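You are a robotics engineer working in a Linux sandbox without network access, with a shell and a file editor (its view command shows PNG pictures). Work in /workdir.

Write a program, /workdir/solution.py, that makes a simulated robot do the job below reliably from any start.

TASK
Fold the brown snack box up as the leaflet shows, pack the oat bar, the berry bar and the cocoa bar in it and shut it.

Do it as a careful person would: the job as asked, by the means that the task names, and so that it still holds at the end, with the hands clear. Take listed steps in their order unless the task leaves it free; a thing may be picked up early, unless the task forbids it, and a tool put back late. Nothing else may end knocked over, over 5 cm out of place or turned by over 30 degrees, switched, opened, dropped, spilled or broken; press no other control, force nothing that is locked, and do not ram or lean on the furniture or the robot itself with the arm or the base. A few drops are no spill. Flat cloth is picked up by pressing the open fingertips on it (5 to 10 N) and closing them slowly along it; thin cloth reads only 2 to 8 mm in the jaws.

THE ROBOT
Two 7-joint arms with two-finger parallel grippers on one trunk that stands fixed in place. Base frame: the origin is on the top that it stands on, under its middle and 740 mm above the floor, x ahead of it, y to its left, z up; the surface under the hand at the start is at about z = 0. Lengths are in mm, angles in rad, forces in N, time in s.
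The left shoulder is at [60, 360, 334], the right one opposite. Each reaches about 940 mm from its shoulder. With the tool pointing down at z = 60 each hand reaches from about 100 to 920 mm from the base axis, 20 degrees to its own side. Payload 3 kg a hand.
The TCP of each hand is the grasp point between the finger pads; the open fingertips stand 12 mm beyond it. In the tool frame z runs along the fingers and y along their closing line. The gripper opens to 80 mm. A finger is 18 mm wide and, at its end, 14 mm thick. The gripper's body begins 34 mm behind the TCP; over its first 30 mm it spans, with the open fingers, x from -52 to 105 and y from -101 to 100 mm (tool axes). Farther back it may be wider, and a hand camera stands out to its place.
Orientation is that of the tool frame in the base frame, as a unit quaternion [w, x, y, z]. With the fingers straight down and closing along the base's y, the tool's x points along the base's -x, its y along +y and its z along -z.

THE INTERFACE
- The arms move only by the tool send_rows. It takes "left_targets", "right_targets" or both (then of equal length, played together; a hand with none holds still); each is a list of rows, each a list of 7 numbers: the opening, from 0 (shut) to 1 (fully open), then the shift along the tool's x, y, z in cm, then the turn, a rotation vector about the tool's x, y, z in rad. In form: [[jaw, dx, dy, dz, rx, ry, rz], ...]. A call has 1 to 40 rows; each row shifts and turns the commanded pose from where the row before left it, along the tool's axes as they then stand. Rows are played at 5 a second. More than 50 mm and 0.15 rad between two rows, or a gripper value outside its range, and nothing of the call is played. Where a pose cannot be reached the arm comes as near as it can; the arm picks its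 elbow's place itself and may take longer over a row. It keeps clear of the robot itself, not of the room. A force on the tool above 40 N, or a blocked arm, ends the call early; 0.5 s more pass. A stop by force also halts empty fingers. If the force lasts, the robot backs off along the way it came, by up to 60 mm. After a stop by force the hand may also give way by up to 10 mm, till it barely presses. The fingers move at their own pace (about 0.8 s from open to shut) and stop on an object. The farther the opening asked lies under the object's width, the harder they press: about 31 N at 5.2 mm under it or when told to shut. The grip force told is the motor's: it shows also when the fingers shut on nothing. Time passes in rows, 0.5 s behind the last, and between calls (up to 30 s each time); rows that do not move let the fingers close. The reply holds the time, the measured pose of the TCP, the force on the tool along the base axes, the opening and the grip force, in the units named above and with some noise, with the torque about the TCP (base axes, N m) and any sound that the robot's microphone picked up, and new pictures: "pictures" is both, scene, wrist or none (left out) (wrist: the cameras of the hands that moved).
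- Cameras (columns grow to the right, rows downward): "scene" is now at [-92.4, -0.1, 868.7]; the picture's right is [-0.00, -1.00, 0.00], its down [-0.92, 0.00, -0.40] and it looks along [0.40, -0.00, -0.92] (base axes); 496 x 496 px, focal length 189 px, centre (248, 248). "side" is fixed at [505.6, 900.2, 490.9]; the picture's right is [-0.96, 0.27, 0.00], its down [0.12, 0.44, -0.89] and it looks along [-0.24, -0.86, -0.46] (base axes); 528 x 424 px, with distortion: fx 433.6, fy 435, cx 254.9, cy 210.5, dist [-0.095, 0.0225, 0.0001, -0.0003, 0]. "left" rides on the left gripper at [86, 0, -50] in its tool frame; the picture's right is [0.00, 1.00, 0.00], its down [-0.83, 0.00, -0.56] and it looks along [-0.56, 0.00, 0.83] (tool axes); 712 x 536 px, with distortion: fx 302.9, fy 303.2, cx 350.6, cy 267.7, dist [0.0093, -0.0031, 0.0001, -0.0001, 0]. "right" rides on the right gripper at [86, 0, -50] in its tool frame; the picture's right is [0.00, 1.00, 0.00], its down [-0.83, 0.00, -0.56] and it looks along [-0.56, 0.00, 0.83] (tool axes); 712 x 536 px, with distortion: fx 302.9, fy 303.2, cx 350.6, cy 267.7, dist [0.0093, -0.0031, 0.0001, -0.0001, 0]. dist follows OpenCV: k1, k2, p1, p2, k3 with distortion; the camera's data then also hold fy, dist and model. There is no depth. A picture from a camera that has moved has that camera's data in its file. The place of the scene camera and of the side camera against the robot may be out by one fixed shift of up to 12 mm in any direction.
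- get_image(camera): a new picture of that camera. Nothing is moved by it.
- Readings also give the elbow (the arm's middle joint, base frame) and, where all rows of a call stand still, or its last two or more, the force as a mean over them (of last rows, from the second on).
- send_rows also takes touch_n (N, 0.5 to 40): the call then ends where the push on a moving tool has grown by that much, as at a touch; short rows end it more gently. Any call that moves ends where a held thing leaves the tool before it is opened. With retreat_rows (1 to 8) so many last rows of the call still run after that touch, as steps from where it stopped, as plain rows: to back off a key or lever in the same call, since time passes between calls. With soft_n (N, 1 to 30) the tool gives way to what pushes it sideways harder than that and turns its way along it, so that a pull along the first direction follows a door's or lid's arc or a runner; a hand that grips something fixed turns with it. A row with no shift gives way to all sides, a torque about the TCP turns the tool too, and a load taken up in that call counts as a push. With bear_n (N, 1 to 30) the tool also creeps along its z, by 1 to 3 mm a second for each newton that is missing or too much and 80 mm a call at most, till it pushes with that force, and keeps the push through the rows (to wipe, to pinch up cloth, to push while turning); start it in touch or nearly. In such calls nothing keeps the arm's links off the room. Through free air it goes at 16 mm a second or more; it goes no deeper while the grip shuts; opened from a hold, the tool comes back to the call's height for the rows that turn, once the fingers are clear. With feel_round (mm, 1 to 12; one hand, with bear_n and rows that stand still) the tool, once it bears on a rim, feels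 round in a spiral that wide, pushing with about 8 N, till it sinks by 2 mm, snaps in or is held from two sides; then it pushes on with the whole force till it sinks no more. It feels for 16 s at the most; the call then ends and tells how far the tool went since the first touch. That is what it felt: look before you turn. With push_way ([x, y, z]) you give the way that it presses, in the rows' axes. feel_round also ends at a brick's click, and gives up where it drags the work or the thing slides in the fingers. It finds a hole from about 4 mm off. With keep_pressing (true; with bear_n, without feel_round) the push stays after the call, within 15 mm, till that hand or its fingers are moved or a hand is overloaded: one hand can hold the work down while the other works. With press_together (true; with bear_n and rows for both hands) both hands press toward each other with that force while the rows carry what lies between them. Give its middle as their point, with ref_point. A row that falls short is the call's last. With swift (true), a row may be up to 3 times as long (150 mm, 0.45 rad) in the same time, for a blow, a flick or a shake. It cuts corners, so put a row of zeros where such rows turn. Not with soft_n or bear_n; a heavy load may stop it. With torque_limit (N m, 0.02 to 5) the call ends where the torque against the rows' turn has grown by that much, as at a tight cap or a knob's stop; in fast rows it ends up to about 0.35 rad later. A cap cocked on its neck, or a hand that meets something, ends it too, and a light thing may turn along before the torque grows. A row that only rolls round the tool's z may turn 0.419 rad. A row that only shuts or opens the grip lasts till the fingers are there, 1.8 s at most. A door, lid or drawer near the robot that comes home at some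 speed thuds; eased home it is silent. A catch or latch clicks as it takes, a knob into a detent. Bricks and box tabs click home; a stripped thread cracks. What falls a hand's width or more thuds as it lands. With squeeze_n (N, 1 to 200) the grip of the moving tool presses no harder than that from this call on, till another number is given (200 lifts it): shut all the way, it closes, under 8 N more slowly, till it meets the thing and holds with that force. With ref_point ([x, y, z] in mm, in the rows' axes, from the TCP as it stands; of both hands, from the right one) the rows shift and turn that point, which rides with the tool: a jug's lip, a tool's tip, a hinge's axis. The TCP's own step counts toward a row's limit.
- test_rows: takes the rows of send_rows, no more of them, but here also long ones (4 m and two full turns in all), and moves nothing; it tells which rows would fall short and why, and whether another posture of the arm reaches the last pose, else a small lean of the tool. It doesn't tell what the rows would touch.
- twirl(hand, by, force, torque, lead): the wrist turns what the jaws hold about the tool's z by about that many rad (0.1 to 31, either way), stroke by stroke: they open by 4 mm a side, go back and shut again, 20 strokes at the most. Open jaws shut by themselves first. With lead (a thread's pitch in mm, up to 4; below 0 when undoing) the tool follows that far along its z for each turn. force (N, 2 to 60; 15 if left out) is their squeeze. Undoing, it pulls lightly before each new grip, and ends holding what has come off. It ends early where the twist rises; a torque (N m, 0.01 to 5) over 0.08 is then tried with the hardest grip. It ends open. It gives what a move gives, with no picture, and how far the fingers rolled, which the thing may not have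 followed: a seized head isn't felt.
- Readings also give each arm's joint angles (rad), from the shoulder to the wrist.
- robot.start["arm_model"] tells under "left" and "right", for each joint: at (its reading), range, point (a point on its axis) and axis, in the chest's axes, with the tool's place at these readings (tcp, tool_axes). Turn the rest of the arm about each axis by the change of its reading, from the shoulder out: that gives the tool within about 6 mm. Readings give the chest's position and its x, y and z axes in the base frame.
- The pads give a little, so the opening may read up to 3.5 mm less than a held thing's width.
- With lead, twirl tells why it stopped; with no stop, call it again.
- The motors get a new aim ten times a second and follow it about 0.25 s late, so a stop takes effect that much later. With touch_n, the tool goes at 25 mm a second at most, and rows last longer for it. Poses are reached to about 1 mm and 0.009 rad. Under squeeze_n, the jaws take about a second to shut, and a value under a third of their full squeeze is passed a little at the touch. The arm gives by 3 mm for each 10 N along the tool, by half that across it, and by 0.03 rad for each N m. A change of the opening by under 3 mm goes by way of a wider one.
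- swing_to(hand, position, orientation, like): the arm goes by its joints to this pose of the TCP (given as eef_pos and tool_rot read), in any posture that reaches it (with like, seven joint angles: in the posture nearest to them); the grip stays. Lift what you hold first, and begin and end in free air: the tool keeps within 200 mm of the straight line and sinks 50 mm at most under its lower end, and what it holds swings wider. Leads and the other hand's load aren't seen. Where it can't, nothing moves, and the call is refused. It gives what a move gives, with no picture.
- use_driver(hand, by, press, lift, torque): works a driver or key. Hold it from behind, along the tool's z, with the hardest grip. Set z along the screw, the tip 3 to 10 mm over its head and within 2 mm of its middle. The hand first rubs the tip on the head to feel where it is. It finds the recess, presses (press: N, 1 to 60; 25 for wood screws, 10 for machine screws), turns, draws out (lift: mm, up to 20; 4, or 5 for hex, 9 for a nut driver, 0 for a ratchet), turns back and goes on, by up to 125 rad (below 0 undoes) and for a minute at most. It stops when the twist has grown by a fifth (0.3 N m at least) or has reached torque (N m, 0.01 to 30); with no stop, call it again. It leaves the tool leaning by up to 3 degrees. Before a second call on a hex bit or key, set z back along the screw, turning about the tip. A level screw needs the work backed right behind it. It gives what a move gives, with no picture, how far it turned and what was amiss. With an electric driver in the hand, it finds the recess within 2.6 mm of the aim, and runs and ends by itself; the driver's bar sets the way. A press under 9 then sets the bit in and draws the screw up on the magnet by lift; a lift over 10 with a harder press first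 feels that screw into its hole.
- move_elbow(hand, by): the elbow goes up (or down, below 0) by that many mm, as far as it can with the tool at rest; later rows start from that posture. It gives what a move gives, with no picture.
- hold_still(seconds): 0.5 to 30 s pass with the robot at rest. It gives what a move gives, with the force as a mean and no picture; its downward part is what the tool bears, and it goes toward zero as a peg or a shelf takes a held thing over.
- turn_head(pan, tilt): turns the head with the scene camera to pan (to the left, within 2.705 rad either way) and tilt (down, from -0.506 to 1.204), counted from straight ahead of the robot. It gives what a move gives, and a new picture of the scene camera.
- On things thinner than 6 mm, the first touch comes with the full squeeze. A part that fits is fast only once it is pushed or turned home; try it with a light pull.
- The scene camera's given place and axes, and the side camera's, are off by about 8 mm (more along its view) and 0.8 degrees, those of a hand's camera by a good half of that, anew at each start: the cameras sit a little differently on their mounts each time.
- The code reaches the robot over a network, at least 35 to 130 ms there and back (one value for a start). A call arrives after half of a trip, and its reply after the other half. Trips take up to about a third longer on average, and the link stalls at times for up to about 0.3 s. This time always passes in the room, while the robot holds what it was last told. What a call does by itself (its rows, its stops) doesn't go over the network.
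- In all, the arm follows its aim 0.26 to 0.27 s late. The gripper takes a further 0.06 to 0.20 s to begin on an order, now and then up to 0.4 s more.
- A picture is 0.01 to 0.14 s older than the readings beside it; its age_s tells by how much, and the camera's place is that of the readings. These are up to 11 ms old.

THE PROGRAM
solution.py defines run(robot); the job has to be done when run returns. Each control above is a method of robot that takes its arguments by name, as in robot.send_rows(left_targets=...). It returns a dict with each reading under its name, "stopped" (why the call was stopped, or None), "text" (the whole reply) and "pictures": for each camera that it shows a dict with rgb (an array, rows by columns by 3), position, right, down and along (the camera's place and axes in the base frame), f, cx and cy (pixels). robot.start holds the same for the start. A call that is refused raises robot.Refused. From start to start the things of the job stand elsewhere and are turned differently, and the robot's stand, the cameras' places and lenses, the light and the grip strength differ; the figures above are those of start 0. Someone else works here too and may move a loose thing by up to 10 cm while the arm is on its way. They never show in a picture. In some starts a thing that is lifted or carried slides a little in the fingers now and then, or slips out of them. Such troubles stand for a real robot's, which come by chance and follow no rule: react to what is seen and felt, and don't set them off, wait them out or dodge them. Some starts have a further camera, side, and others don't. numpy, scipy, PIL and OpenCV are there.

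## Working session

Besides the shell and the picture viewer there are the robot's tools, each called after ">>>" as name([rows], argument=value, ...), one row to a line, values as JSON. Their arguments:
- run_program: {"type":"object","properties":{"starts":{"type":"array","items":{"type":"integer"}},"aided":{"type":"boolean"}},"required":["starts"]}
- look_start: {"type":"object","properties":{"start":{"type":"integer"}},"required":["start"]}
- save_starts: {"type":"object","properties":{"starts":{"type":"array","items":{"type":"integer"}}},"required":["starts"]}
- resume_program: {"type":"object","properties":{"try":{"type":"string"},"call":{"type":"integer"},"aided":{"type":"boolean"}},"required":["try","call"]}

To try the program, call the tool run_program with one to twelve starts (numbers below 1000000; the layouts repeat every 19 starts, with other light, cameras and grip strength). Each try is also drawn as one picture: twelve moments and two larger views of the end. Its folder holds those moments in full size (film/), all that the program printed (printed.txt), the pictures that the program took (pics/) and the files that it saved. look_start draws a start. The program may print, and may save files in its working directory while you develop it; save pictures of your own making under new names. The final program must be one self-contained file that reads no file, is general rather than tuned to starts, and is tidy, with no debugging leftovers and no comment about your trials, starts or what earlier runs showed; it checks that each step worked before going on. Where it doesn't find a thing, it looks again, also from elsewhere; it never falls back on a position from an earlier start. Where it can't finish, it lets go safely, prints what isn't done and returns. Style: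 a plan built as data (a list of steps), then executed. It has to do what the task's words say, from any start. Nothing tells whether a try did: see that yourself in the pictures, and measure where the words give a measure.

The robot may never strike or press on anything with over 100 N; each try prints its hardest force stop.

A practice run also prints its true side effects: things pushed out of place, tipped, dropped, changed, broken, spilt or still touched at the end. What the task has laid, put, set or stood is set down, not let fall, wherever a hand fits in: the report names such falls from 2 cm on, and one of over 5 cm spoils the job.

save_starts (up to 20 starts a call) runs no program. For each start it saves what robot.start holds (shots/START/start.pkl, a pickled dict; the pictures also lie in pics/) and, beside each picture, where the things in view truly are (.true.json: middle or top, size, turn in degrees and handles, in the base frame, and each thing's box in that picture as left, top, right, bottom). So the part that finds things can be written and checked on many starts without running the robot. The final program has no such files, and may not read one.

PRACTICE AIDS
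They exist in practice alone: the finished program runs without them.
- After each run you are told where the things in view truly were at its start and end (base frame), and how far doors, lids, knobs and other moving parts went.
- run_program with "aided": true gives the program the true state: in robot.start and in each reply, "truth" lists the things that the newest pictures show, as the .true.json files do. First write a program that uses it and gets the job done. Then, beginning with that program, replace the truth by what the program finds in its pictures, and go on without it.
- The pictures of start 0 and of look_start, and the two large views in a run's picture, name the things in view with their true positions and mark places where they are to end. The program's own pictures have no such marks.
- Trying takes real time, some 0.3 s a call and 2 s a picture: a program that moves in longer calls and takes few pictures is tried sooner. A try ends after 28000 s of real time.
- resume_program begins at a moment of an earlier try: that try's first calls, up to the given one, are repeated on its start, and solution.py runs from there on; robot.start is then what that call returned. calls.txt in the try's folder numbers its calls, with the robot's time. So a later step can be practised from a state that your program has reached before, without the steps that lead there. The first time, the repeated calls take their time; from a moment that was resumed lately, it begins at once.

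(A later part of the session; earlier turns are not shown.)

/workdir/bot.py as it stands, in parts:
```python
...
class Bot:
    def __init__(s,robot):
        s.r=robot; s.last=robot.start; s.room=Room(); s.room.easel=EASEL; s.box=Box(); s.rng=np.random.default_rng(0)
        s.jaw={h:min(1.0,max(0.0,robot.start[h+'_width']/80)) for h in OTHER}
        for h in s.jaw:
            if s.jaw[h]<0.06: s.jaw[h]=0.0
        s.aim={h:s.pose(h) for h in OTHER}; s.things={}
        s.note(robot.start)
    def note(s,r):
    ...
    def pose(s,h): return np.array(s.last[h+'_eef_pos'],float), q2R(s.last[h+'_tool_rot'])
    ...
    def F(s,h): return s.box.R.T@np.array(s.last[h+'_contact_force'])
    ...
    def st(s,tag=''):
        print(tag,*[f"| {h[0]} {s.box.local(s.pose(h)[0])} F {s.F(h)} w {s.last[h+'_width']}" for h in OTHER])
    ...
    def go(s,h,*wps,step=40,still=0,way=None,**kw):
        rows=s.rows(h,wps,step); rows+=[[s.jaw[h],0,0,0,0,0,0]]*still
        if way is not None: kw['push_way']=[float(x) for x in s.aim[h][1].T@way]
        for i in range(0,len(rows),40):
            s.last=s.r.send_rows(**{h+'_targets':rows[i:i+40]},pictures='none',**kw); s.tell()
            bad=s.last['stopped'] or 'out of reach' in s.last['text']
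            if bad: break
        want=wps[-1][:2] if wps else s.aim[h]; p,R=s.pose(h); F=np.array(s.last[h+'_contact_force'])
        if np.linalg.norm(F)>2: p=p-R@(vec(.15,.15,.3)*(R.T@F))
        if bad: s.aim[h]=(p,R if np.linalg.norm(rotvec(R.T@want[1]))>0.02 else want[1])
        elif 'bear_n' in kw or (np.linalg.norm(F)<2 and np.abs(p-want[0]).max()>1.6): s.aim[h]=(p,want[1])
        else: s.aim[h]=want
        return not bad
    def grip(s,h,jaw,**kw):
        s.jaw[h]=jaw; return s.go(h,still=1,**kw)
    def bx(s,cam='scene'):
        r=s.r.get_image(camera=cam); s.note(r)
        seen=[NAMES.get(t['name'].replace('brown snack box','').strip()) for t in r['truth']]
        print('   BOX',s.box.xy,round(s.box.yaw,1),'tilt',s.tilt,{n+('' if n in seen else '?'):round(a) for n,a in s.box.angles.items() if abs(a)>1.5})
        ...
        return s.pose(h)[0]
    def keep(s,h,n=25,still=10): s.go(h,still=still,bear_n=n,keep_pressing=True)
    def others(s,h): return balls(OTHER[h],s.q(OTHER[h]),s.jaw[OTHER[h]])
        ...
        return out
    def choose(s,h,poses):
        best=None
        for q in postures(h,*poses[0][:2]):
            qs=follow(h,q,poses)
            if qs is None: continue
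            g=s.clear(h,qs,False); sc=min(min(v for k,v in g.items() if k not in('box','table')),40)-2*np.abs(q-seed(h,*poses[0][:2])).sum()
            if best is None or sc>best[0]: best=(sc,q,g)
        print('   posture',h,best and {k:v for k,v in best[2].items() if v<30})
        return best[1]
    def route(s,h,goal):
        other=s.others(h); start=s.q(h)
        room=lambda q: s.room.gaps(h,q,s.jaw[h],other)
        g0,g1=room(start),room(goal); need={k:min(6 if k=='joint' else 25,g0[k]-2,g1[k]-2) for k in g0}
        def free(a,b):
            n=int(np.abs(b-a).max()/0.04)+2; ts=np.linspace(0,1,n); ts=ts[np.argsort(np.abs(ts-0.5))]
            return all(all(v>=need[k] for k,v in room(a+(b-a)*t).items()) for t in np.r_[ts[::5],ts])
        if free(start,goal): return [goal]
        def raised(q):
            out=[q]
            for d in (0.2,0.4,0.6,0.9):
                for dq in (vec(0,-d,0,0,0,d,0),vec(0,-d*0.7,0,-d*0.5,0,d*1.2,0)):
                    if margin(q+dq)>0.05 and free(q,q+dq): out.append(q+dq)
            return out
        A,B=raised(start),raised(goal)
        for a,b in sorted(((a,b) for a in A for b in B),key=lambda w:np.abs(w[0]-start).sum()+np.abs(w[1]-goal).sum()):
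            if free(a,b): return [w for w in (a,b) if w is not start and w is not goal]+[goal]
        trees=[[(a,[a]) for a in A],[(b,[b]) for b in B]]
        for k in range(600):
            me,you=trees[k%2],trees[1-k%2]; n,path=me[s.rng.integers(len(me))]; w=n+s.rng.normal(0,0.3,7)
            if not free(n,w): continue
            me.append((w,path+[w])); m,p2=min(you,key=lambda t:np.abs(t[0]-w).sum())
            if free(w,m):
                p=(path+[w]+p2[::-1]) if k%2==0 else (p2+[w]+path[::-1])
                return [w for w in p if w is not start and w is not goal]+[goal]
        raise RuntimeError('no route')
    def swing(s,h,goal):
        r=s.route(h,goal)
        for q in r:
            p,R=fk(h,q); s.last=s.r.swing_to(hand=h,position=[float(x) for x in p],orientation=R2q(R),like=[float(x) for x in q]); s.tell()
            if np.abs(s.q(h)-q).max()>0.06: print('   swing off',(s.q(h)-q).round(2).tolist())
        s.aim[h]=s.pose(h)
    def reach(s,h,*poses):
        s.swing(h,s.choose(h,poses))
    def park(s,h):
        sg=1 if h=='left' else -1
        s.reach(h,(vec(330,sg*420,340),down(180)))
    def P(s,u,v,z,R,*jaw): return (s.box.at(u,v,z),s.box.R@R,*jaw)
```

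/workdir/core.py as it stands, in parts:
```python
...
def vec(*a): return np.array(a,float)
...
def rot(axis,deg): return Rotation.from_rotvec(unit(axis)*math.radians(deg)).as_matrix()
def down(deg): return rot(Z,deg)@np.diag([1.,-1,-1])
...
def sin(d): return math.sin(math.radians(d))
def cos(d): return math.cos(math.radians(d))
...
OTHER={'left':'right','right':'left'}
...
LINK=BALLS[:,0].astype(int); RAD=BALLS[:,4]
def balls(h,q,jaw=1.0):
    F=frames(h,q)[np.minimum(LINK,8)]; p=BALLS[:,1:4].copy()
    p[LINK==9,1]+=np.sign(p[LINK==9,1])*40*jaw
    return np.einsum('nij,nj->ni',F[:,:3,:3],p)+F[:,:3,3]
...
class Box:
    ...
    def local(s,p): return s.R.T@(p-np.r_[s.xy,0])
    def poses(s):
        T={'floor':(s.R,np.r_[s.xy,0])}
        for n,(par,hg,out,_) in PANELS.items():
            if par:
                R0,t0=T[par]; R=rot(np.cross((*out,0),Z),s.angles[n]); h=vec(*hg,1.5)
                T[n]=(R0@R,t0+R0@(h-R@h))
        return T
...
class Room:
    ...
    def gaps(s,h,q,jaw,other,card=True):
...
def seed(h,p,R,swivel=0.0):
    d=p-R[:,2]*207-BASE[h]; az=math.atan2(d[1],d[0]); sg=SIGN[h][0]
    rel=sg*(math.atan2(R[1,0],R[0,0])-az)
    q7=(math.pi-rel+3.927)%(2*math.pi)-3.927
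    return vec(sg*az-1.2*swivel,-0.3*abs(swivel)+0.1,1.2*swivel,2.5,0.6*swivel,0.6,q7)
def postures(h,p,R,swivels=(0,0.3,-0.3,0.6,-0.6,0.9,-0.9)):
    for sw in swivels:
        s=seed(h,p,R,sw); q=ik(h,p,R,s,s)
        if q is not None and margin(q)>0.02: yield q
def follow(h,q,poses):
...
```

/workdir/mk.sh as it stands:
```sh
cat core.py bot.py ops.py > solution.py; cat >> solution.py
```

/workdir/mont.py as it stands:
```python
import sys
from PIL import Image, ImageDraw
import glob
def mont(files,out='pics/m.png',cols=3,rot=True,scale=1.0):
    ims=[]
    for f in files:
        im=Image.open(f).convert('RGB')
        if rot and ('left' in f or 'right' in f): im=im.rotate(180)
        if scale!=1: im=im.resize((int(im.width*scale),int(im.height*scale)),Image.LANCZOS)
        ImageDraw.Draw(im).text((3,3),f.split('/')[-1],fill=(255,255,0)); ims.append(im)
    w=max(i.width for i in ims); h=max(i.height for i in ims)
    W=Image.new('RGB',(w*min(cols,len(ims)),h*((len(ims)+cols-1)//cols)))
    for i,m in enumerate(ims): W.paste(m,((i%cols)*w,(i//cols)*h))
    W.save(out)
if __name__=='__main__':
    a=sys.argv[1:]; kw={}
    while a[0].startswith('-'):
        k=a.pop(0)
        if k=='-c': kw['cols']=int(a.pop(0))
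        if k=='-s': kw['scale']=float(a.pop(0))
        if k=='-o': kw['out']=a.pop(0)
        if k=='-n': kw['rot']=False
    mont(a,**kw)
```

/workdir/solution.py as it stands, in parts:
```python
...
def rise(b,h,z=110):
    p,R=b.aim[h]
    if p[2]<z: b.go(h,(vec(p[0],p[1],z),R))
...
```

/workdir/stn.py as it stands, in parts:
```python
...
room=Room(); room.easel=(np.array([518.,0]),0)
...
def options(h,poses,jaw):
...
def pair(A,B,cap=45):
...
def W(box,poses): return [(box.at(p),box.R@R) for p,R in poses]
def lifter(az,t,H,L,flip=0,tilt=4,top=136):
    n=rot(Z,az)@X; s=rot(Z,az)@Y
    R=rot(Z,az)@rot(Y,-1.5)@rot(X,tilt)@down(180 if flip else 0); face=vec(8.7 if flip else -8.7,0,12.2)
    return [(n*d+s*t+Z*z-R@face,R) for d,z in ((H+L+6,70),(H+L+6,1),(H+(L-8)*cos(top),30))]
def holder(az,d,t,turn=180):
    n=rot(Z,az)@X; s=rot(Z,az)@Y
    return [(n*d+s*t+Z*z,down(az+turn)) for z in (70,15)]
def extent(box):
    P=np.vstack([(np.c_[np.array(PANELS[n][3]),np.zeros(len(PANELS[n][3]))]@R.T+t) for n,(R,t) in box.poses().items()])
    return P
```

>>> run_program(starts=[8], aided=true)

```text
start 8: the program crashed; ended at 43 s after 29 calls; force stops 1, the hardest at 40 N; side effects: none; picture: runs/040_start8/film.png
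truly, at the start (base frame, mm): brown snack box middle [180.0, -29.0, 2.0], turned -177.0 degrees; oat bar middle [523.0, 417.0, 10.0], turned -24.0 degrees; brown snack box inside top [180.0, -30.0, 3.0], turned -177.0 degrees; berry bar middle [302.0, 453.0, 10.0], turned 119.0 degrees; cocoa bar middle [376.0, -563.0, 10.0], turned -75.0 degrees; battery pack middle [500.0, 270.0, 13.0], turned -168.0 degrees; leaflet middle [415.0, -79.0, 133.0], turned -89.0 degrees; charging chart middle [761.0, -50.0, 133.0], turned 90.0 degrees; brown snack box left back ear middle [297.0, -137.0, 2.0], turned to 0.0 degrees (shut 90.0, open 0.0); brown snack box left lid wing middle [294.0, -251.0, 2.0], turned to 0.0 degrees (shut 90.0, open 0.0); brown snack box left side middle [290.0, -22.0, 2.0], turned to 0.0 degrees (shut 90.0, open 0.0); brown snack box left front ear middle [283.0, 95.0, 2.0], turned to -0.0 degrees (shut 90.0, open 0.0)
truly, at the end (base frame, mm): brown snack box middle [187.0, -14.0, 2.0], turned 164.0 degrees; oat bar middle [523.0, 417.0, 10.0], turned -24.0 degrees; brown snack box inside top [187.0, -15.0, 3.0], turned 164.0 degrees; berry bar middle [302.0, 453.0, 10.0], turned 119.0 degrees; cocoa bar middle [376.0, -563.0, 10.0], turned -75.0 degrees; brown snack box back wall middle [156.0, -125.0, 2.0], turned to 0.0 degrees (shut 90.0, open 0.0); brown snack box left back ear middle [262.0, -154.0, 2.0], turned to 0.1 degrees (shut 90.0, open 0.0); brown snack box inner wall middle [233.0, 148.0, 2.0], turned to 0.0 degrees (shut 90.0, open 0.0); brown snack box wall top middle [226.0, 123.0, 2.0], turned to 0.1 degrees (shut 90.0, open 0.0); brown snack box left front ear middle [325.0, 69.0, 2.0], turned to 0.0 degrees (shut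 90.0, open 0.0); brown snack box left side middle [293.0, -44.0, 2.0], turned to 0.2 degrees (shut 90.0, open 0.0); brown snack box front wall middle [218.0, 97.0, 2.0], turned to -0.0 degrees (shut 90.0, open 0.0); brown snack box right back ear middle [50.0, -95.0, 2.0], turned to 0.2 degrees (shut 90.0, open 0.0); brown snack box lid middle [126.0, -231.0, 2.0], turned to 0.0 degrees (shut 90.0, open 0.0); brown snack box right side middle [81.0, 16.0, 2.0], turned to 0.2 degrees (shut 90.0, open 0.0); brown snack box left lid wing middle [222.0, -261.0, 2.0], turned to 0.0 degrees (shut 90.0, open 0.0)
truly, parts that move: brown snack box left back ear turns from 90 (shut) to 0 (open) degrees: 0 at the start, 0 to 0.1 on the way, 0.1 at the end; brown snack box left lid wing turns from 90 (shut) to 0 (open) degrees: 0 at the start, 0 to 0 on the way, 0 at the end; brown snack box left side turns from 90 (shut) to 0 (open) degrees: 0 at the start, 0 to 0.2 on the way, 0.2 at the end; brown snack box left front ear turns from 90 (shut) to 0 (open) degrees: -0 at the start, -0 to -0 on the way, 0 at the end; brown snack box back wall turns from 90 (shut) to 0 (open) degrees: -0 at the start, -0 to -0 on the way, 0 at the end; brown snack box lid turns from 90 (shut) to 0 (open) degrees: 0 at the start, 0 to 0 on the way, 0 at the end; brown snack box front wall turns from 90 (shut) to 0 (open) degrees: -0 at the start, -0 to -0 on the way, -0 at the end; brown snack box wall top turns from 90 (shut) to 0 (open) degrees: -0 at the start, -0 to 0.1 on the way, 0.1 at the end
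   BOX [180. -29.] 3.0 tilt 0 {}
   posture left {}
   posture right {}
   BOX [180. -29.] 3.0 tilt 0 {}
gripped | l [173.2 440.4 340. ] F [0.5 0.2 1.1] w 80.1 | r [272.5 -62.6 248.7] F [ 0.4 -0.2  0.4] w 2.8
   BOX [180.3 -28.4] 3.4 tilt 0 {}
moved | l [175.7 438.7 340.1] F [-0.4 -0.2 -0.3] w 80.1 | r [371.3 -72.8 248.8] F [0.3 0.1 0.8] w 2.8
   BOX [180. -29.] 3.0 tilt 0 {}
   BOX [180. -29.] 3.0 tilt 0 {}
{'name': 'leaflet', 'centre': [515.0, -81.0, 133.0], 'size': [420.0, 193.0, 265.0], 'yaw': -90.0, 'tilt': 0, 'foot_top_z': [0.0, 265.0]}
   posture left {'mast': -9, 'joint': 5}
   swing off [-0.05, -0.01, 0.07, 0.01, 0.08, -0.0, -0.06]
   posture right {'mast': 16, 'other': 8, 'joint': -22}
   swing off [-0.17, 0.0, 0.18, -0.0, 0.02, 0.0, -0.02]
pressed | l [-30.4  83.7  16.5] F [-0.5  1.4  9.2] w 0.0 | r [ 31.  -82.7  16.7] F [-0.8 -0.3 11.1] w 0.0
   > stopped in row 12 (left hand): the force on the tool passed its limit at 40 N (the readings are from after the
turned | l [ 28.  107.2  17.3] F [ 0.9 -1.1  1.7] w 0.1 | r [ -2.2 -71.8  17. ] F [-0.1 -0.4  2.1] w 0.0
   BOX [187.3 -13.7] -15.8 tilt 0 {}
   BOX [187.3 -13.7] -15.8 tilt 0 {}
   posture left {'mast': -22, 'joint': -17}
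   swing off [0.08, 0.0, -0.08, -0.01, -0.04, -0.01, 0.05]
Traceback (most recent call last):
  File "solution.py", line 354, in run
    turn_flat(b,Box((200,0),-90))
    ~~~~~~~~~^^^^^^^^^^^^^^^^^^^^
  File "solution.py", line 341, in turn_flat
    b.reach(h,b.P(u,v,85,R),b.P(u,v,16,R),(goal.at(u,v,16),goal.R@R))
    ~~~~~~~^^^^^^^^^^^^^^^^^^^^^^^^^^^^^^^^^^^^^^^^^^^^^^^^^^^^^^^^^^
  File "solution.py", line 264, in reach
    s.swing(h,s.choose(h,poses))
    ~~~~~~~^^^^^^^^^^^^^^^^^^^^^
  File "solution.py", line 260, in swing
    p,R=fk(h,q); s.last=s.r.swing_to(hand=h,position=[float(x) for x in p],orientation=R2q(R),like=[float(x) for x in q]); s.tell()
                        ~~~~~~~~~~~~^^^^^^^^^^^^^^^^^^^^^^^^^^^^^^^^^^^^^^^^^^^^^^^^^^^^^^^^^^^^^^^^^^^^^^^^^^^^^^^^^^^^^
Refused: it found no way there; nothing moved
```

```bash
cd /workdir && cat > s1.py <<'E'
from stn import *
import time
room.easel_gap=room.easel_gap0; room.easel=(np.array([512.,-200]),0)
def search(tag,xw,yaw,yws,az,H,L,ts,ths,hd,hands=OTHER,n=2):
  res=[]
  for yw in yws:
    box=Box((xw,yw),yaw)
    for h in hands:
      Hh={th:options(OTHER[h],W(box,holder(az,hd,th)),1) for th in ths}
      for t in ts:
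        A=options(h,W(box,lifter(az,t,H,L)),0)
        for th in Hh:
            if abs(th-t)<=40:
                s,g=pair(A,Hh[th]); res.append((round(s),tag,yaw,round(xw),yw,h,t,th,g))
  return res
for yaw in (-38,-25,-12,-5,3,12,25):
  b0=Box((0,0),yaw); xm=min(405-extent(b0)[:,0].max(),245); res=[]
  for xw in (xm,xm-25,xm-50):
    res+=search('A',xw,yaw,(-50,0,50,100,150),0,86.3,49,(-65,0,35,65),(-35,0,35),-60)
  for r in sorted(res,key=lambda r:-r[0])[:3]: print(r,flush=True)
E
timeout 560 python3 s1.py
```

```text
(28, 'A', -38, 191, -50, 'right', 35, 35, {'weasel': 34, 'wjoint': 36, 'hmast': 31, 'hjoint': 41, 'arms': 30, 'hands': 13})
(26, 'A', -38, 216, -50, 'right', 0, 35, {'weasel': 31, 'wjoint': 26, 'arms': 38, 'hands': 26})
(26, 'A', -38, 216, 0, 'right', 0, 0, {'weasel': 31, 'wjoint': 44, 'hmast': 26, 'hjoint': 29, 'arms': 30, 'hands': 13})
(26, 'A', -25, 205, 150, 'left', 0, -35, {'weasel': 29, 'wjoint': 35, 'hmast': 31, 'arms': 26, 'hands': 21})
(25, 'A', -25, 205, 150, 'left', 35, 0, {'wjoint': 30, 'arms': 25, 'hands': 21})
(24, 'A', -25, 180, 100, 'left', 65, 35, {'weasel': 34, 'wjoint': 33, 'hmast': 37, 'arms': 24, 'hands': 18})
(31, 'A', -12, 220, 150, 'left', 0, -35, {'wjoint': 36, 'hmast': 41, 'arms': 31, 'hands': 21})
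(29, 'A', -12, 220, 100, 'left', 35, 0, {'wjoint': 44, 'hmast': 39, 'arms': 29, 'hands': 21})
(29, 'A', -12, 220, 150, 'left', 35, 0, {'wjoint': 29, 'arms': 30, 'hands': 21})
(33, 'A', -5, 220, 100, 'left', 35, 0, {'wjoint': 40, 'hmast': 33, 'arms': 33, 'hands': 21})
(33, 'A', -5, 220, 150, 'left', 0, -35, {'wjoint': 34, 'hmast': 40, 'arms': 33, 'hands': 21})
(32, 'A', -5, 220, 100, 'left', 65, 35, {'wjoint': 32, 'arms': 32, 'hands': 18})
(33, 'A', 3, 245, 100, 'left', 35, 0, {'weasel': 45, 'wjoint': 44, 'arms': 33, 'hands': 21})
(33, 'A', 3, 245, 150, 'left', 0, -35, {'wjoint': 40, 'arms': 33, 'hands': 21})
(33, 'A', 3, 220, 100, 'left', 35, 0, {'wjoint': 36, 'hmast': 34, 'arms': 33, 'hands': 21})
(30, 'A', 12, 224, 150, 'left', 0, -35, {'wjoint': 30, 'hmast': 37, 'arms': 33, 'hands': 21})
(29, 'A', 12, 224, 150, 'left', 0, 35, {'wjoint': 30, 'arms': 29, 'hands': 26})
(28, 'A', 12, 224, 100, 'left', 0, 35, {'weasel': 44, 'hmast': 42, 'arms': 28, 'hands': 26})
(6, 'A', 25, 171, 150, 'left', -65, -35, {'wjoint': 25, 'hmast': 6, 'arms': 24, 'hands': 23})
(4, 'A', 25, 171, 100, 'left', 0, 35, {'wjoint': 12, 'hmast': 4, 'arms': 30, 'hands': 26})
(4, 'A', 25, 146, 150, 'left', -65, -35, {'wjoint': 17, 'hmast': 4, 'arms': 29, 'hands': 23})
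```

```bash
cd /workdir && python3 - <<'E'
s=open('bot.py').read()
a=s.index("    def choose(s,h,poses):"); b=s.index("    def route(s,h,goal):")
s=s[:a]+'''    def options(s,h,poses,jaw):
        out=[]
        for q in postures(h,*poses[0][:2]):
            qs=follow(h,q,[p[:2] for p in poses])
            if qs is None: continue
            qs=qs[::2]+qs[-1:]; g={}
            for x in qs:
                for k,v in s.room.gaps(h,x,jaw,None,False).items(): g[k]=min(g.get(k,999),v)
            g.pop('table'); g.pop('box',0); out.append((g,[balls(h,x,jaw) for x in qs],q,np.abs(q-seed(h,*poses[0][:2])).sum()))
        return out
    def apart(s,Ps,other):
        arm=LINK<8; d=np.min([np.sqrt(((P[:,None]-other[None])**2).sum(2)) for P in Ps],0)-RAD[:,None]-RAD[None]
        return (d+15*(~arm[:,None]&~arm[None])).min()
    def choose(s,h,poses,partner=None):
        best=None; mates=partner and s.options(OTHER[h],*partner)
        for g,Ps,q,odd in s.options(h,poses,s.jaw[h]):
            if partner: g['partner']=max(min(min(g2.values()),s.apart(P2,Ps[-1])) for g2,P2,_,_ in mates)
            elif OTHER[h] in s.busy: g['other']=s.apart(Ps,s.others(h))
            sc=min(min(g.values()),40)-2*odd
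            if best is None or sc>best[0]: best=(sc,q,g,Ps)
        print('   posture',h,best and {k:round(v) for k,v in best[2].items() if v<30})
        if OTHER[h] not in s.busy and s.apart(best[3],s.others(h))<60: s.park(OTHER[h])
        return best[1]
'''+s[b:]
s=s.replace("def reach(s,h,*poses):\n        s.swing(h,s.choose(h,poses))","def reach(s,h,*poses,partner=None):\n        s.rise(h); s.swing(h,s.choose(h,poses,partner))\n    def rise(s,h,z=85):\n        p,R=s.aim[h]; s.busy.discard(h)\n        if p[2]<z-2: s.go(h,(vec(p[0],p[1],z),R))")
s=s.replace("        s.reach(h,(vec(330,sg*420,340),down(180)))","        s.rise(h); p,R=vec(330,sg*420,380),down(180); s.swing(h,next(postures(h,p,R)))")
s=s.replace("s.things={}","s.things={}; s.busy=set()")
s=s.replace("def keep(s,h,n=25,still=10): s.go(h,still=still,bear_n=n,keep_pressing=True)","def keep(s,h,n=25,still=10): s.go(h,still=still,bear_n=n,keep_pressing=True); s.busy.add(h)")
open('bot.py','w').write(s)
E
cat > ops.py <<'E'
def hold(b,h,u,v,az,partner=None,n=25):
    R=rot(Z,az)@rot(X,-2)@down(0)
    b.rise(h)
    if b.jaw[h]!=1: b.grip(h,1)
    b.reach(h,b.P(u,v,85,R),b.P(u,v,16,R),partner=partner); b.go(h,b.P(u,v,19,R)); b.keep(h,n,still=10)
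def lifter(b,h,az,t):
    n=rot(Z,az)@X; s=rot(Z,az)@Y
    def B(d,z,lean=-1.5):
        R=rot(Z,az)@rot(Y,lean)@rot(X,4)@down(0)
        return b.P(*(n*d+s*t+Z*z-R@vec(-8.7,0,12.2)),R)
    def now():
        p=b.box.local(b.pose(h)[0]+b.pose(h)[1]@vec(-8.7,0,12.2)); return p@n,p[2]
    return B,now,-b.box.R@n
def lift_wall(b,h,name,az,t,H,L,top,hd,th,push=15):
    B,now,way=lifter(b,h,az,t); path=[B(H+L+6,70),B(H+L+6,1),B(H+(L-8)*cos(top),30)]
    hold(b,OTHER[h],*(rot(Z,az)@vec(hd,th,0))[:2],az+180,(path,0))
    if b.jaw[h]: b.grip(h,0)
    b.reach(h,*path); b.bx(h)
    for k in range(3):
        a0=b.box.angles[name]
        if a0>6: break
        b.go(h,B(H+L+5,4)); b.go(h,still=5,bear_n=3)
        b.go(h,still=8,bear_n=push,way=way); d,z=now(); print(' edge',round(d,1),round(z,1),b.F(h))
        b.go(h,*[B(d-push*.15-L*(1-cos(a)),z+L*sin(a)) for a in range(5,46,5)],bear_n=push,way=way); print(' top',np.array(now()),b.F(h))
        b.go(h,B(H+L+8,now()[1])); b.bx(h)
    a0=b.box.angles[name]
    b.go(h,B(H+L*cos(a0)+5,max(2.5,L*sin(a0)-12))); b.go(h,still=6,bear_n=7,way=way); d,z=now(); print(' edge',round(d,1),round(z,1),b.F(h))
    if a0<50: b.go(h,*[B(d-1+L*(cos(a)-cos(a0)),z+L*(sin(a)-sin(a0))) for a in np.arange(a0+5,58,5)],bear_n=7,way=way)
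    r=L-8; arc=lambda a: B(H+r*cos(a)+1.5*sin(a),1.5+r*sin(a)-1.5*cos(a))
    path=[B(H+L*cos(72)+1.5,L*sin(72)-9)]+[arc(a) for a in list(range(90,top,12))+[top]]
    b.go(h,*path,step=8); b.bx(h); b.last=b.r.hold_still(seconds=10)
    b.go(h,*path[::-1],step=10); b.go(h,B(H+L*cos(50)+5,L-8),B(H+L*cos(50)+5,L+30)); b.bx(h); b.rise(OTHER[h])
def carry(b,h,u,v,az,goal,z=34):
    R=down(az); box=b.box; b.rise(h); b.grip(h,0.5)
    N=int(max(abs(goal.yaw-box.yaw)/4,np.linalg.norm(goal.xy-box.xy)/12))+1
    path=[Box(box.xy+(goal.xy-box.xy)*k/N,box.yaw+(goal.yaw-box.yaw)*k/N) for k in range(1,N+1)]
    path=[(g.at(u,v,z),g.R@R) for g in path]
    b.reach(h,b.P(u,v,85,R),b.P(u,v,z,R),*path[::4],path[-1]); b.go(h,b.P(u,v,z,R)); b.grip(h,0)
    b.go(h,*path); b.grip(h,0.5); b.rise(h); b.bx(h)
def leaf_grip(c,yaw,side,t=0,back=0):
    d=vec(0.477,0,0.879); R=rot(Z,yaw)@np.c_[side*Y,np.cross(-d,side*Y),-d]
    return np.r_[c,0]+rot(Z,yaw)@(vec(49,t,264)+d*(back-18)),R
def slide_leaflet(b,h,c1,yaw1):
    c,yaw=b.room.easel; side=1 if h=='left' else -1
    if b.jaw[h]!=0.6: b.grip(h,0.6)
    up,at,to,off=leaf_grip(c,yaw,side,back=70),leaf_grip(c,yaw,side),leaf_grip(c1,yaw1,side),leaf_grip(c1,yaw1,side,back=70)
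    b.reach(h,up); b.bx(h); b.go(h,at,step=15); b.grip(h,0)
    b.go(h,to,step=8); b.grip(h,0.6); b.go(h,off,step=15); b.bx(); print(b.things['leaflet'])
def drag(b,h,u,v,az,delta,n=9):
    R=rot(Z,az)@rot(Y,-10)@rot(X,3)@down(0); delta=np.r_[delta,0]; b.rise(h)
    if b.jaw[h]: b.grip(h,0)
    p,Rw=b.P(u,v,16,R); b.reach(h,b.P(u,v,85,R),(p,Rw),(p+delta,Rw)); b.go(h,b.P(u,v,20,R)); b.go(h,still=10,bear_n=n,way=-Z)
    b.go(h,(b.aim[h][0]+delta,Rw),step=8,bear_n=n,way=-Z); b.st('dragged'); b.rise(h); b.bx(h)
def fold_ear(b,h,su,sv,flip,hu,hv,haz,top=140,r=45,z=36):
    def at(a,z=z):
        R=rot(Z,su*sv*a)@down(90*sv+180*flip)
        return b.P(su*(86.3-r*sin(a)),sv*(88+r*cos(a)),z,R)
    path=[at(a) for a in list(range(0,top,7))+[top]]; way=[at(0,85)]+path[::4]+path[-1:]
    hold(b,OTHER[h],hu,hv,haz,(way,0.3))
    b.grip(h,0.4); b.reach(h,*way); b.go(h,at(0)); b.grip(h,0); b.st('ear')
    b.go(h,*path); b.st('rolled'); b.bx(h); b.last=b.r.hold_still(seconds=10)
    b.go(h,*path[::-1][:9]); b.grip(h,0.25); b.rise(h); b.bx(h)
E
sh mk.sh <<'E'
def run(robot):
    b=Bot(robot); b.bx()
    slide_leaflet(b,'right',np.array([512.,-200]),0)
    drag(b,'right',50,0,-90,vec(222,125)-b.box.xy)
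    lift_wall(b,'left','side+',0,35,86.3,49,136,-60,0)
    carry(b,'right',88,50,-90,Box((205,-30),-90))
    lift_wall(b,'left','side-',180,-65,86.3,49,136,-55,-35)
    carry(b,'right',88,50,-90,Box((285,-60),0))
    b.bx()
E
```

```text
(no output)
```

>>> run_program(starts=[8], aided=true)

```text
start 8: the program crashed; ended at 92 s after 67 calls; force stops 1, the hardest at 40 N; side effects: sb box is still touched; picture: runs/041_start8/film.png
truly, at the start (base frame, mm): brown snack box middle [180.0, -29.0, 2.0], turned -177.0 degrees; oat bar middle [523.0, 417.0, 10.0], turned -24.0 degrees; brown snack box inside top [180.0, -30.0, 3.0], turned -177.0 degrees; berry bar middle [302.0, 453.0, 10.0], turned 119.0 degrees; cocoa bar middle [376.0, -563.0, 10.0], turned -75.0 degrees; battery pack middle [500.0, 270.0, 13.0], turned -168.0 degrees; leaflet middle [415.0, -79.0, 133.0], turned -89.0 degrees; charging chart middle [761.0, -50.0, 133.0], turned 90.0 degrees; brown snack box left back ear middle [297.0, -137.0, 2.0], turned to 0.0 degrees (shut 90.0, open 0.0); brown snack box left lid wing middle [294.0, -251.0, 2.0], turned to 0.0 degrees (shut 90.0, open 0.0); brown snack box left side middle [290.0, -22.0, 2.0], turned to 0.0 degrees (shut 90.0, open 0.0); brown snack box left front ear middle [283.0, 95.0, 2.0], turned to -0.0 degrees (shut 90.0, open 0.0)
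truly, at the end (base frame, mm): brown snack box middle [183.0, -18.0, 2.0], turned -176.0 degrees; oat bar middle [523.0, 417.0, 10.0], turned -24.0 degrees; brown snack box inside top [183.0, -20.0, 3.0], turned -176.0 degrees; berry bar middle [302.0, 453.0, 10.0], turned 119.0 degrees; cocoa bar middle [376.0, -563.0, 10.0], turned -75.0 degrees; brown snack box left side middle [293.0, -11.0, 2.0], turned to 0.1 degrees (shut 90.0, open 0.0); brown snack box front wall middle [175.0, 97.0, 2.0], turned to 0.0 degrees (shut 90.0, open 0.0); brown snack box left front ear middle [285.0, 106.0, 2.0], turned to 0.0 degrees (shut 90.0, open 0.0); brown snack box wall top middle [174.0, 124.0, 2.0], turned to 0.0 degrees (shut 90.0, open 0.0); brown snack box inner wall middle [172.0, 150.0, 2.0], turned to -0.0 degrees (shut 90.0, open 0.0); brown snack box back wall middle [190.0, -133.0, 2.0], turned to 0.0 degrees (shut 90.0, open 0.0); brown snack box left back ear middle [300.0, -126.0, 2.0], turned to 0.1 degrees (shut 90.0, open 0.0); brown snack box right side middle [73.0, -25.0, 2.0], turned to 0.0 degrees (shut 90.0, open 0.0); brown snack box right front ear middle [65.0, 92.0, 2.0], turned to 0.0 degrees (shut 90.0, open 0.0); brown snack box right back ear middle [80.0, -140.0, 2.0], turned to 0.1 degrees (shut 90.0, open 0.0); battery pack middle [500.0, 270.0, 13.0], turned -168.0 degrees
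truly, parts that move: brown snack box left back ear turns from 90 (shut) to 0 (open) degrees: 0 at the start, 0 to 0.1 on the way, 0.1 at the end; brown snack box left lid wing turns from 90 (shut) to 0 (open) degrees: 0 at the start, 0 to 0 on the way, 0 at the end; brown snack box left side turns from 90 (shut) to 0 (open) degrees: 0 at the start, 0 to 0.1 on the way, 0.1 at the end; brown snack box left front ear turns from 90 (shut) to 0 (open) degrees: -0 at the start, -0 to -0 on the way, 0 at the end; brown snack box back wall turns from 90 (shut) to 0 (open) degrees: -0 at the start, -0 to -0 on the way, 0 at the end; brown snack box lid turns from 90 (shut) to 0 (open) degrees: 0 at the start, 0 to 0 on the way, -0 at the end; brown snack box front wall turns from 90 (shut) to 0 (open) degrees: -0 at the start, -0 to -0 on the way, 0 at the end; brown snack box wall top turns from 90 (shut) to 0 (open) degrees: -0 at the start, -0 to -0 on the way, 0 at the end
] [-0.7  0.4 -0.5]
   > stopped in row 1 (right hand): the arm was blocked (hand on the robot's body); the commanded pose is now the m
   BOX [182.4 -18.5] 3.6 tilt 0 {}
   > stopped in row 1 (right hand): the arm was blocked (hand on the robot's body); the commanded pose is now the m
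   > stopped in row 1 (right hand): the arm was blocked (hand on the robot's body); the commanded pose is now the m
 edge 402.1 256.6 [ 0.2  0.1 -1. ]
   > stopped in row 1 (right hand): the arm was blocked (hand on the robot's body); the commanded pose is now the m
 top [402.1 256.5] [ 0.7 -0.   0.2]
   > stopped in row 1 (right hand): the arm was blocked (hand on the robot's body); the commanded pose is now the m
   BOX [182.4 -18.5] 3.6 tilt 0 {}
   > stopped in row 1 (right hand): the arm was blocked (hand on the robot's body); the commanded pose is now the m
   > stopped in row 6 (right hand): the arm was blocked (hand on the robot's body); the commanded pose is now the m
 edge 394.8 257.0 [ 0.5 -0.3  1. ]
   > stopped in row 1 (right hand): the arm was blocked (hand on the robot's body); the commanded pose is now the m
   > stopped in row 1 (right hand): the arm was blocked (hand on the robot's body); the commanded pose is now the m
   BOX [182.4 -18.5] 3.6 tilt 0 {}
   > stopped in row 1 (right hand): the arm was blocked (hand on the robot's body); the commanded pose is now the m
   > stopped in row 1 (right hand): the arm was blocked (hand on the robot's body); the commanded pose is now the m
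   BOX [182.4 -18.5] 3.6 tilt 0 {}
   posture right {}
   BOX [182.4 -18.5] 3.5 tilt 0 {}
   posture right {'partner': -38}
   posture left {'mast': -38, 'joint': 9, 'other': -18}
Traceback (most recent call last):
  File "solution.py", line 354, in run
    lift_wall(b,'left','side-',180,-65,86.3,49,136,-55,-35)
    ~~~~~~~~~^^^^^^^^^^^^^^^^^^^^^^^^^^^^^^^^^^^^^^^^^^^^^^
  File "solution.py", line 303, in lift_wall
    b.reach(h,*path); b.bx(h)
    ~~~~~~~^^^^^^^^^
  File "solution.py", line 278, in reach
    s.rise(h); s.swing(h,s.choose(h,poses,partner))
               ~~~~~~~^^^^^^^^^^^^^^^^^^^^^^^^^^^^^
  File "solution.py", line 272, in swing
    r=s.route(h,goal)
  File "solution.py", line 270, in route
    raise RuntimeError('no route')
RuntimeError: no route
```

```bash
cd /workdir && head -n 24 runs/041_start8/printed.txt | cut -c1-200; python3 mont.py -c 3 -s 0.8 runs/041_start8/film/0[2-7]*
```

```text
   BOX [180. -29.] 3.0 tilt 0 {}
   posture right {}
   BOX [180. -29.] 3.0 tilt 0 {}
   BOX [180. -29.] 3.0 tilt 0 {}
{'name': 'leaflet', 'centre': [513.0, -201.0, 133.0], 'size': [420.0, 193.0, 265.0], 'yaw': -90.0, 'tilt': 0, 'foot_top_z': [0.0, 265.0]}
   posture right {}
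   > stopped in row 3 (right hand): the force on the tool passed its limit at 40 N (the readings are from after the
dragged | l [392.7 303.7 287.3] F [ 0.1 -0.3  0.4] w 80.1 | r [53.1 11.5 17. ] F [ 0.7 -0.5  2.1] w 0.2
   BOX [182.4 -18.5] 3.6 tilt 0 {}
   posture right {'mast': -17, 'joint': 25, 'partner': 20}
   swing off [-0.1, 0.0, 0.09, 0.0, -0.02, -0.0, 0.01]
   > right hand out of reach, approached as far as the arm can: row 2 (row 2: the arm would meet the robot's body; 
   > right hand out of reach, approached as far as the arm can: row 1 (row 1: the arm would meet the robot's body; 
   > stopped in row 1 (right hand): the arm was blocked (arm near the robot's body); the commanded pose is now the 
   posture left {'easel': 20}
   > stopped (right hand): the arm was blocked (hand on the robot's body); the commanded pose is now the measured o
   swing off [-0.88, -0.09, 0.11, -0.3, 0.13, 0.35, 2.18]
   > stopped (right hand): the arm was blocked (hand on the robot's body); the commanded pose is now the measured o
   swing off [-0.88, -0.29, 0.11, -0.3, 0.13, 0.55, 2.18]
   BOX [182.4 -18.5] 3.6 tilt 0 {}
   > stopped in row 1 (right hand): the arm was blocked (hand on the robot's body); the commanded pose is now the m
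   > stopped in row 1 (right hand): the arm was blocked (hand on the robot's body); the commanded pose is now the m
 edge 401.7 269.1 [-0.1 -0.1  0.3]
   > stopped in row 1 (right hand): the arm was blocked (hand on the robot's body); the commanded pose is now the m
```

View /workdir/pics/m.png

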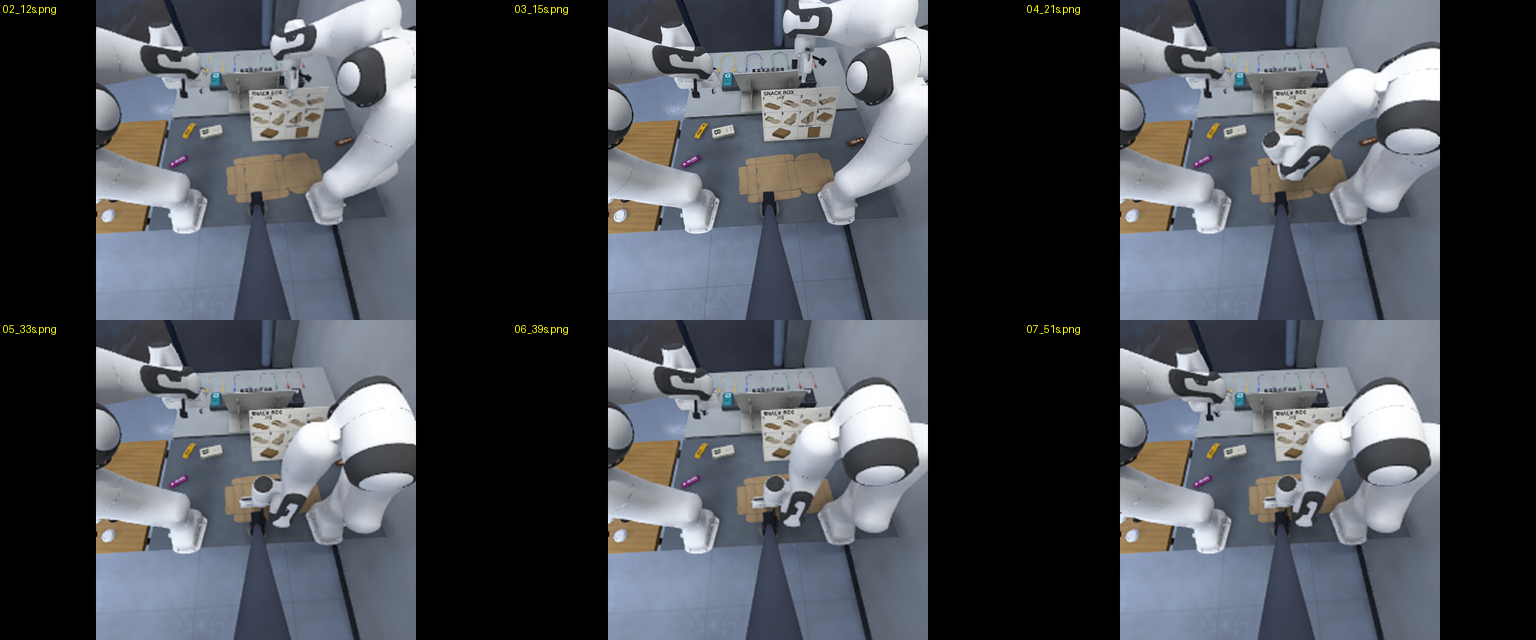

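```bash
cd /workdir && python3 - <<'E'
s=open('bot.py').read()
s=s.replace("        if OTHER[h] not in s.busy and s.apart(best[3]","        if min(best[2].values())<4: raise RuntimeError('too tight')\n        if OTHER[h] not in s.busy and s.apart(best[3]")
s=s.replace("            if bad: break\n","            if bad and not s.lenient: raise RuntimeError('stopped')\n            if bad: break\n")
s=s.replace("s.busy=set()","s.busy=set(); s.lenient=False")
open('bot.py','w').write(s)
E
grep -n "drag" -r runs/03[67]*/*.py 2>/dev/null | head -5; ls runs/037_start11
sh mk.sh <<'E'
def run(robot):
    b=Bot(robot); b.bx(); b.lenient=True; h='right'; b.tell=lambda:0
    b.grip(h,0); R=down(-90); b.reach(h,b.P(50,0,85,R)); c=vec(240,-20,0)
    for ly,lx,n in ((10,3,5),(10,3,12),(-10,3,8),(25,0,8),(25,8,8),(3,10,8),(0,25,8),(4,4,4),(15,15,8)):
        R=rot(Z,-90)@rot(Y,ly)@rot(X,lx)@down(0); low=max((R@vec(x,y,12.2))@-Z for x in (-8.7,8.7) for y in (-14.3,14.3)); out=[]
        for d in ((0,50),(40,0),(0,-50),(-40,0)):
            p=np.r_[b.box.xy,0]+vec(50,0,0); d=vec(*d,0); x0=b.box.xy.copy()
            b.go(h,(p+Z*(low+7),R)); b.go(h,still=12,bear_n=n,way=-Z); z=b.pose(h)[0][2]-low
            ok=b.go(h,(b.aim[h][0]+d,R),step=8,bear_n=n,way=-Z); F=b.last['right_contact_force']; mv=b.pose(h)[0]-p
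            b.go(h,(b.pose(h)[0]+Z*45,R)); b.note(robot.get_image(camera=h))
            out.append(f"{'ok' if ok else 'STOP'} {(b.box.xy-x0)@d[:2]/max(1,mv@d):.2f} z{z:.1f} mu{np.hypot(*F[:2])/max(F[2],1):.2f}")
        print(ly,lx,n,out,b.box.xy,round(b.box.yaw))
E
```

```text
calls.txt
film
film.png
pics
printed.txt
solution.py
```

>>> resume_program(try="runs/041_start8", call=11, aided=true)

```text
start 8: the program ran to its end; ended at 263 s after 184 calls; force stops 4, the hardest at 40 N; side effects: sb box is still touched; picture: runs/042_start8/film.png
truly, at the start (base frame, mm): brown snack box middle [180.0, -29.0, 2.0], turned -177.0 degrees; oat bar middle [523.0, 417.0, 10.0], turned -24.0 degrees; brown snack box inside top [180.0, -30.0, 3.0], turned -177.0 degrees; berry bar middle [302.0, 453.0, 10.0], turned 119.0 degrees; cocoa bar middle [376.0, -563.0, 10.0], turned -75.0 degrees; battery pack middle [500.0, 270.0, 13.0], turned -168.0 degrees; leaflet middle [415.0, -79.0, 133.0], turned -89.0 degrees; charging chart middle [761.0, -50.0, 133.0], turned 90.0 degrees; brown snack box left back ear middle [297.0, -137.0, 2.0], turned to 0.0 degrees (shut 90.0, open 0.0); brown snack box left lid wing middle [294.0, -251.0, 2.0], turned to 0.0 degrees (shut 90.0, open 0.0); brown snack box left side middle [290.0, -22.0, 2.0], turned to 0.0 degrees (shut 90.0, open 0.0); brown snack box left front ear middle [283.0, 95.0, 2.0], turned to -0.0 degrees (shut 90.0, open 0.0)
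truly, at the end (base frame, mm): brown snack box middle [165.0, -172.0, 2.0], turned -176.0 degrees; oat bar middle [523.0, 417.0, 10.0], turned -24.0 degrees; brown snack box inside top [165.0, -174.0, 3.0], turned -176.0 degrees; berry bar middle [302.0, 453.0, 10.0], turned 119.0 degrees; cocoa bar middle [376.0, -563.0, 10.0], turned -75.0 degrees; brown snack box left side middle [275.0, -165.0, 2.0], turned to 0.3 degrees (shut 90.0, open 0.0); brown snack box back wall middle [173.0, -287.0, 2.0], turned to 0.0 degrees (shut 90.0, open 0.0); brown snack box front wall middle [157.0, -57.0, 2.0], turned to 0.0 degrees (shut 90.0, open 0.0); brown snack box left back ear middle [282.0, -279.0, 2.0], turned to 0.5 degrees (shut 90.0, open 0.0); brown snack box left front ear middle [267.0, -48.0, 2.0], turned to 0.2 degrees (shut 90.0, open 0.0); brown snack box wall top middle [155.0, -30.0, 2.0], turned to 0.0 degrees (shut 90.0, open 0.0); brown snack box right side middle [55.0, -180.0, 2.0], turned to 0.5 degrees (shut 90.0, open 0.0); brown snack box inner wall middle [154.0, -4.0, 2.0], turned to 0.0 degrees (shut 90.0, open 0.0); brown snack box right back ear middle [63.0, -294.0, 2.0], turned to 0.3 degrees (shut 90.0, open 0.0); brown snack box right front ear middle [47.0, -62.0, 2.0], turned to 0.1 degrees (shut 90.0, open 0.0); brown snack box lid middle [180.0, -397.0, 2.0], turned to -0.0 degrees (shut 90.0, open 0.0)
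truly, parts that move: brown snack box left back ear turns from 90 (shut) to 0 (open) degrees: 0 at the start, 0 to 0.5 on the way, 0.5 at the end; brown snack box left lid wing turns from 90 (shut) to 0 (open) degrees: 0 at the start, 0 to 0.2 on the way, 0.2 at the end; brown snack box left side turns from 90 (shut) to 0 (open) degrees: 0 at the start, 0 to 0.3 on the way, 0.3 at the end; brown snack box left front ear turns from 90 (shut) to 0 (open) degrees: -0 at the start, -0 to 0.2 on the way, 0.2 at the end; brown snack box back wall turns from 90 (shut) to 0 (open) degrees: -0 at the start, -0 to 0.1 on the way, 0 at the end; brown snack box lid turns from 90 (shut) to 0 (open) degrees: 0 at the start, -0.1 to 0 on the way, -0 at the end; brown snack box front wall turns from 90 (shut) to 0 (open) degrees: -0 at the start, -0 to 0.1 on the way, 0 at the end; brown snack box wall top turns from 90 (shut) to 0 (open) degrees: -0 at the start, -0 to -0 on the way, 0 at the end
   BOX [180. -29.] 3.0 tilt 0 {}
   posture right {}
   swing off [-0.12, 0.0, 0.11, -0.0, -0.04, 0.0, 0.03]
10 3 5 ['ok 0.70 z2.3 mu0.57', 'ok 0.74 z2.5 mu0.30', 'ok 0.81 z2.5 mu0.60', 'ok 0.85 z2.5 mu0.30'] [179.1 -33.4] 3
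10 3 12 ['STOP 0.60 z2.3 mu0.39', 'ok 0.87 z2.2 mu0.39', 'ok 0.91 z2.3 mu0.41', 'ok 0.82 z2.2 mu0.35'] [183.3 -69.3] 2
-10 3 8 ['STOP 0.71 z2.4 mu0.50', 'ok 0.80 z2.4 mu0.39', 'ok 0.82 z2.4 mu0.54', 'ok 0.84 z2.3 mu0.38'] [184. -99.] 1
25 0 8 ['STOP 0.41 z3.3 mu0.40', 'STOP 0.62 z3.0 mu0.41', 'ok 0.60 z3.2 mu0.13', 'ok 0.41 z3.2 mu0.36'] [ 172.1 -125. ] 1
25 8 8 ['ok 0.85 z1.7 mu0.35', 'ok 0.85 z1.7 mu0.20', 'ok 0.85 z1.7 mu0.51', 'ok 0.84 z1.7 mu0.55'] [ 173.1 -126.4] 1
3 10 8 ['ok 0.87 z1.7 mu0.33', 'ok 0.83 z1.7 mu0.36', 'ok 0.89 z1.6 mu0.48', 'ok 0.89 z1.5 mu0.43'] [ 174.7 -128.5] 2
0 25 8 ['STOP 0.00 z5.4 mu0.51', 'STOP 0.38 z4.7 mu1.30', 'ok 0.79 z5.2 mu0.38', 'ok 0.92 z2.2 mu0.52'] [ 143.4 -168.9] 5
4 4 4 ['ok 0.76 z2.4 mu0.40', 'ok 0.74 z2.3 mu0.33', 'ok 0.84 z2.5 mu0.62', 'ok 0.68 z2.3 mu0.68'] [ 149.5 -171.7] 5
15 15 8 ['ok 0.59 z5.7 mu0.40', 'ok 0.89 z1.4 mu0.42', 'STOP 0.98 z1.3 mu0.52', 'STOP 0.86 z1.2 mu0.34'] [ 165.  -172.1] 4
```

```bash
cd /workdir && python3 - <<'E'
s=open('ops.py').read()
a=s.index("def drag("); b=s.index("def fold_ear")
s=s[:a]+'''def drag(b,h,u,v,az,goal,n=9):
    R=rot(Z,az)@rot(Y,10)@rot(X,8)@down(0); b.rise(h)
    if b.jaw[h]: b.grip(h,0)
    for k in range(6):
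        delta=np.r_[goal-b.box.xy,0]*1.08
        if np.linalg.norm(delta)<9: break
        p,Rw=b.P(u,v,17,R); b.reach(h,b.P(u,v,85,R),(p,Rw),(p+delta,Rw)); b.go(h,b.P(u,v,22,R)); b.go(h,still=10,bear_n=n,way=-Z)
        b.lenient=True; b.go(h,(b.aim[h][0]+delta,Rw),step=8,bear_n=n,way=-Z); b.lenient=False; b.rise(h); b.bx(h)
'''+s[b:]
open('ops.py','w').write(s)
E
sh mk.sh <<'E'
def run(robot):
    b=Bot(robot); b.bx()
    drag(b,'right',50,0,-90,vec(222,125))
    lift_wall(b,'left','side+',0,35,86.3,49,136,-60,0)
    carry(b,'right',88,50,-90,Box((205,-30),-90))
    lift_wall(b,'left','side-',180,-65,86.3,49,136,-55,-35)
    carry(b,'right',88,50,-90,Box((285,-60),0))
    b.bx()
E
```

```text
(no output)
```

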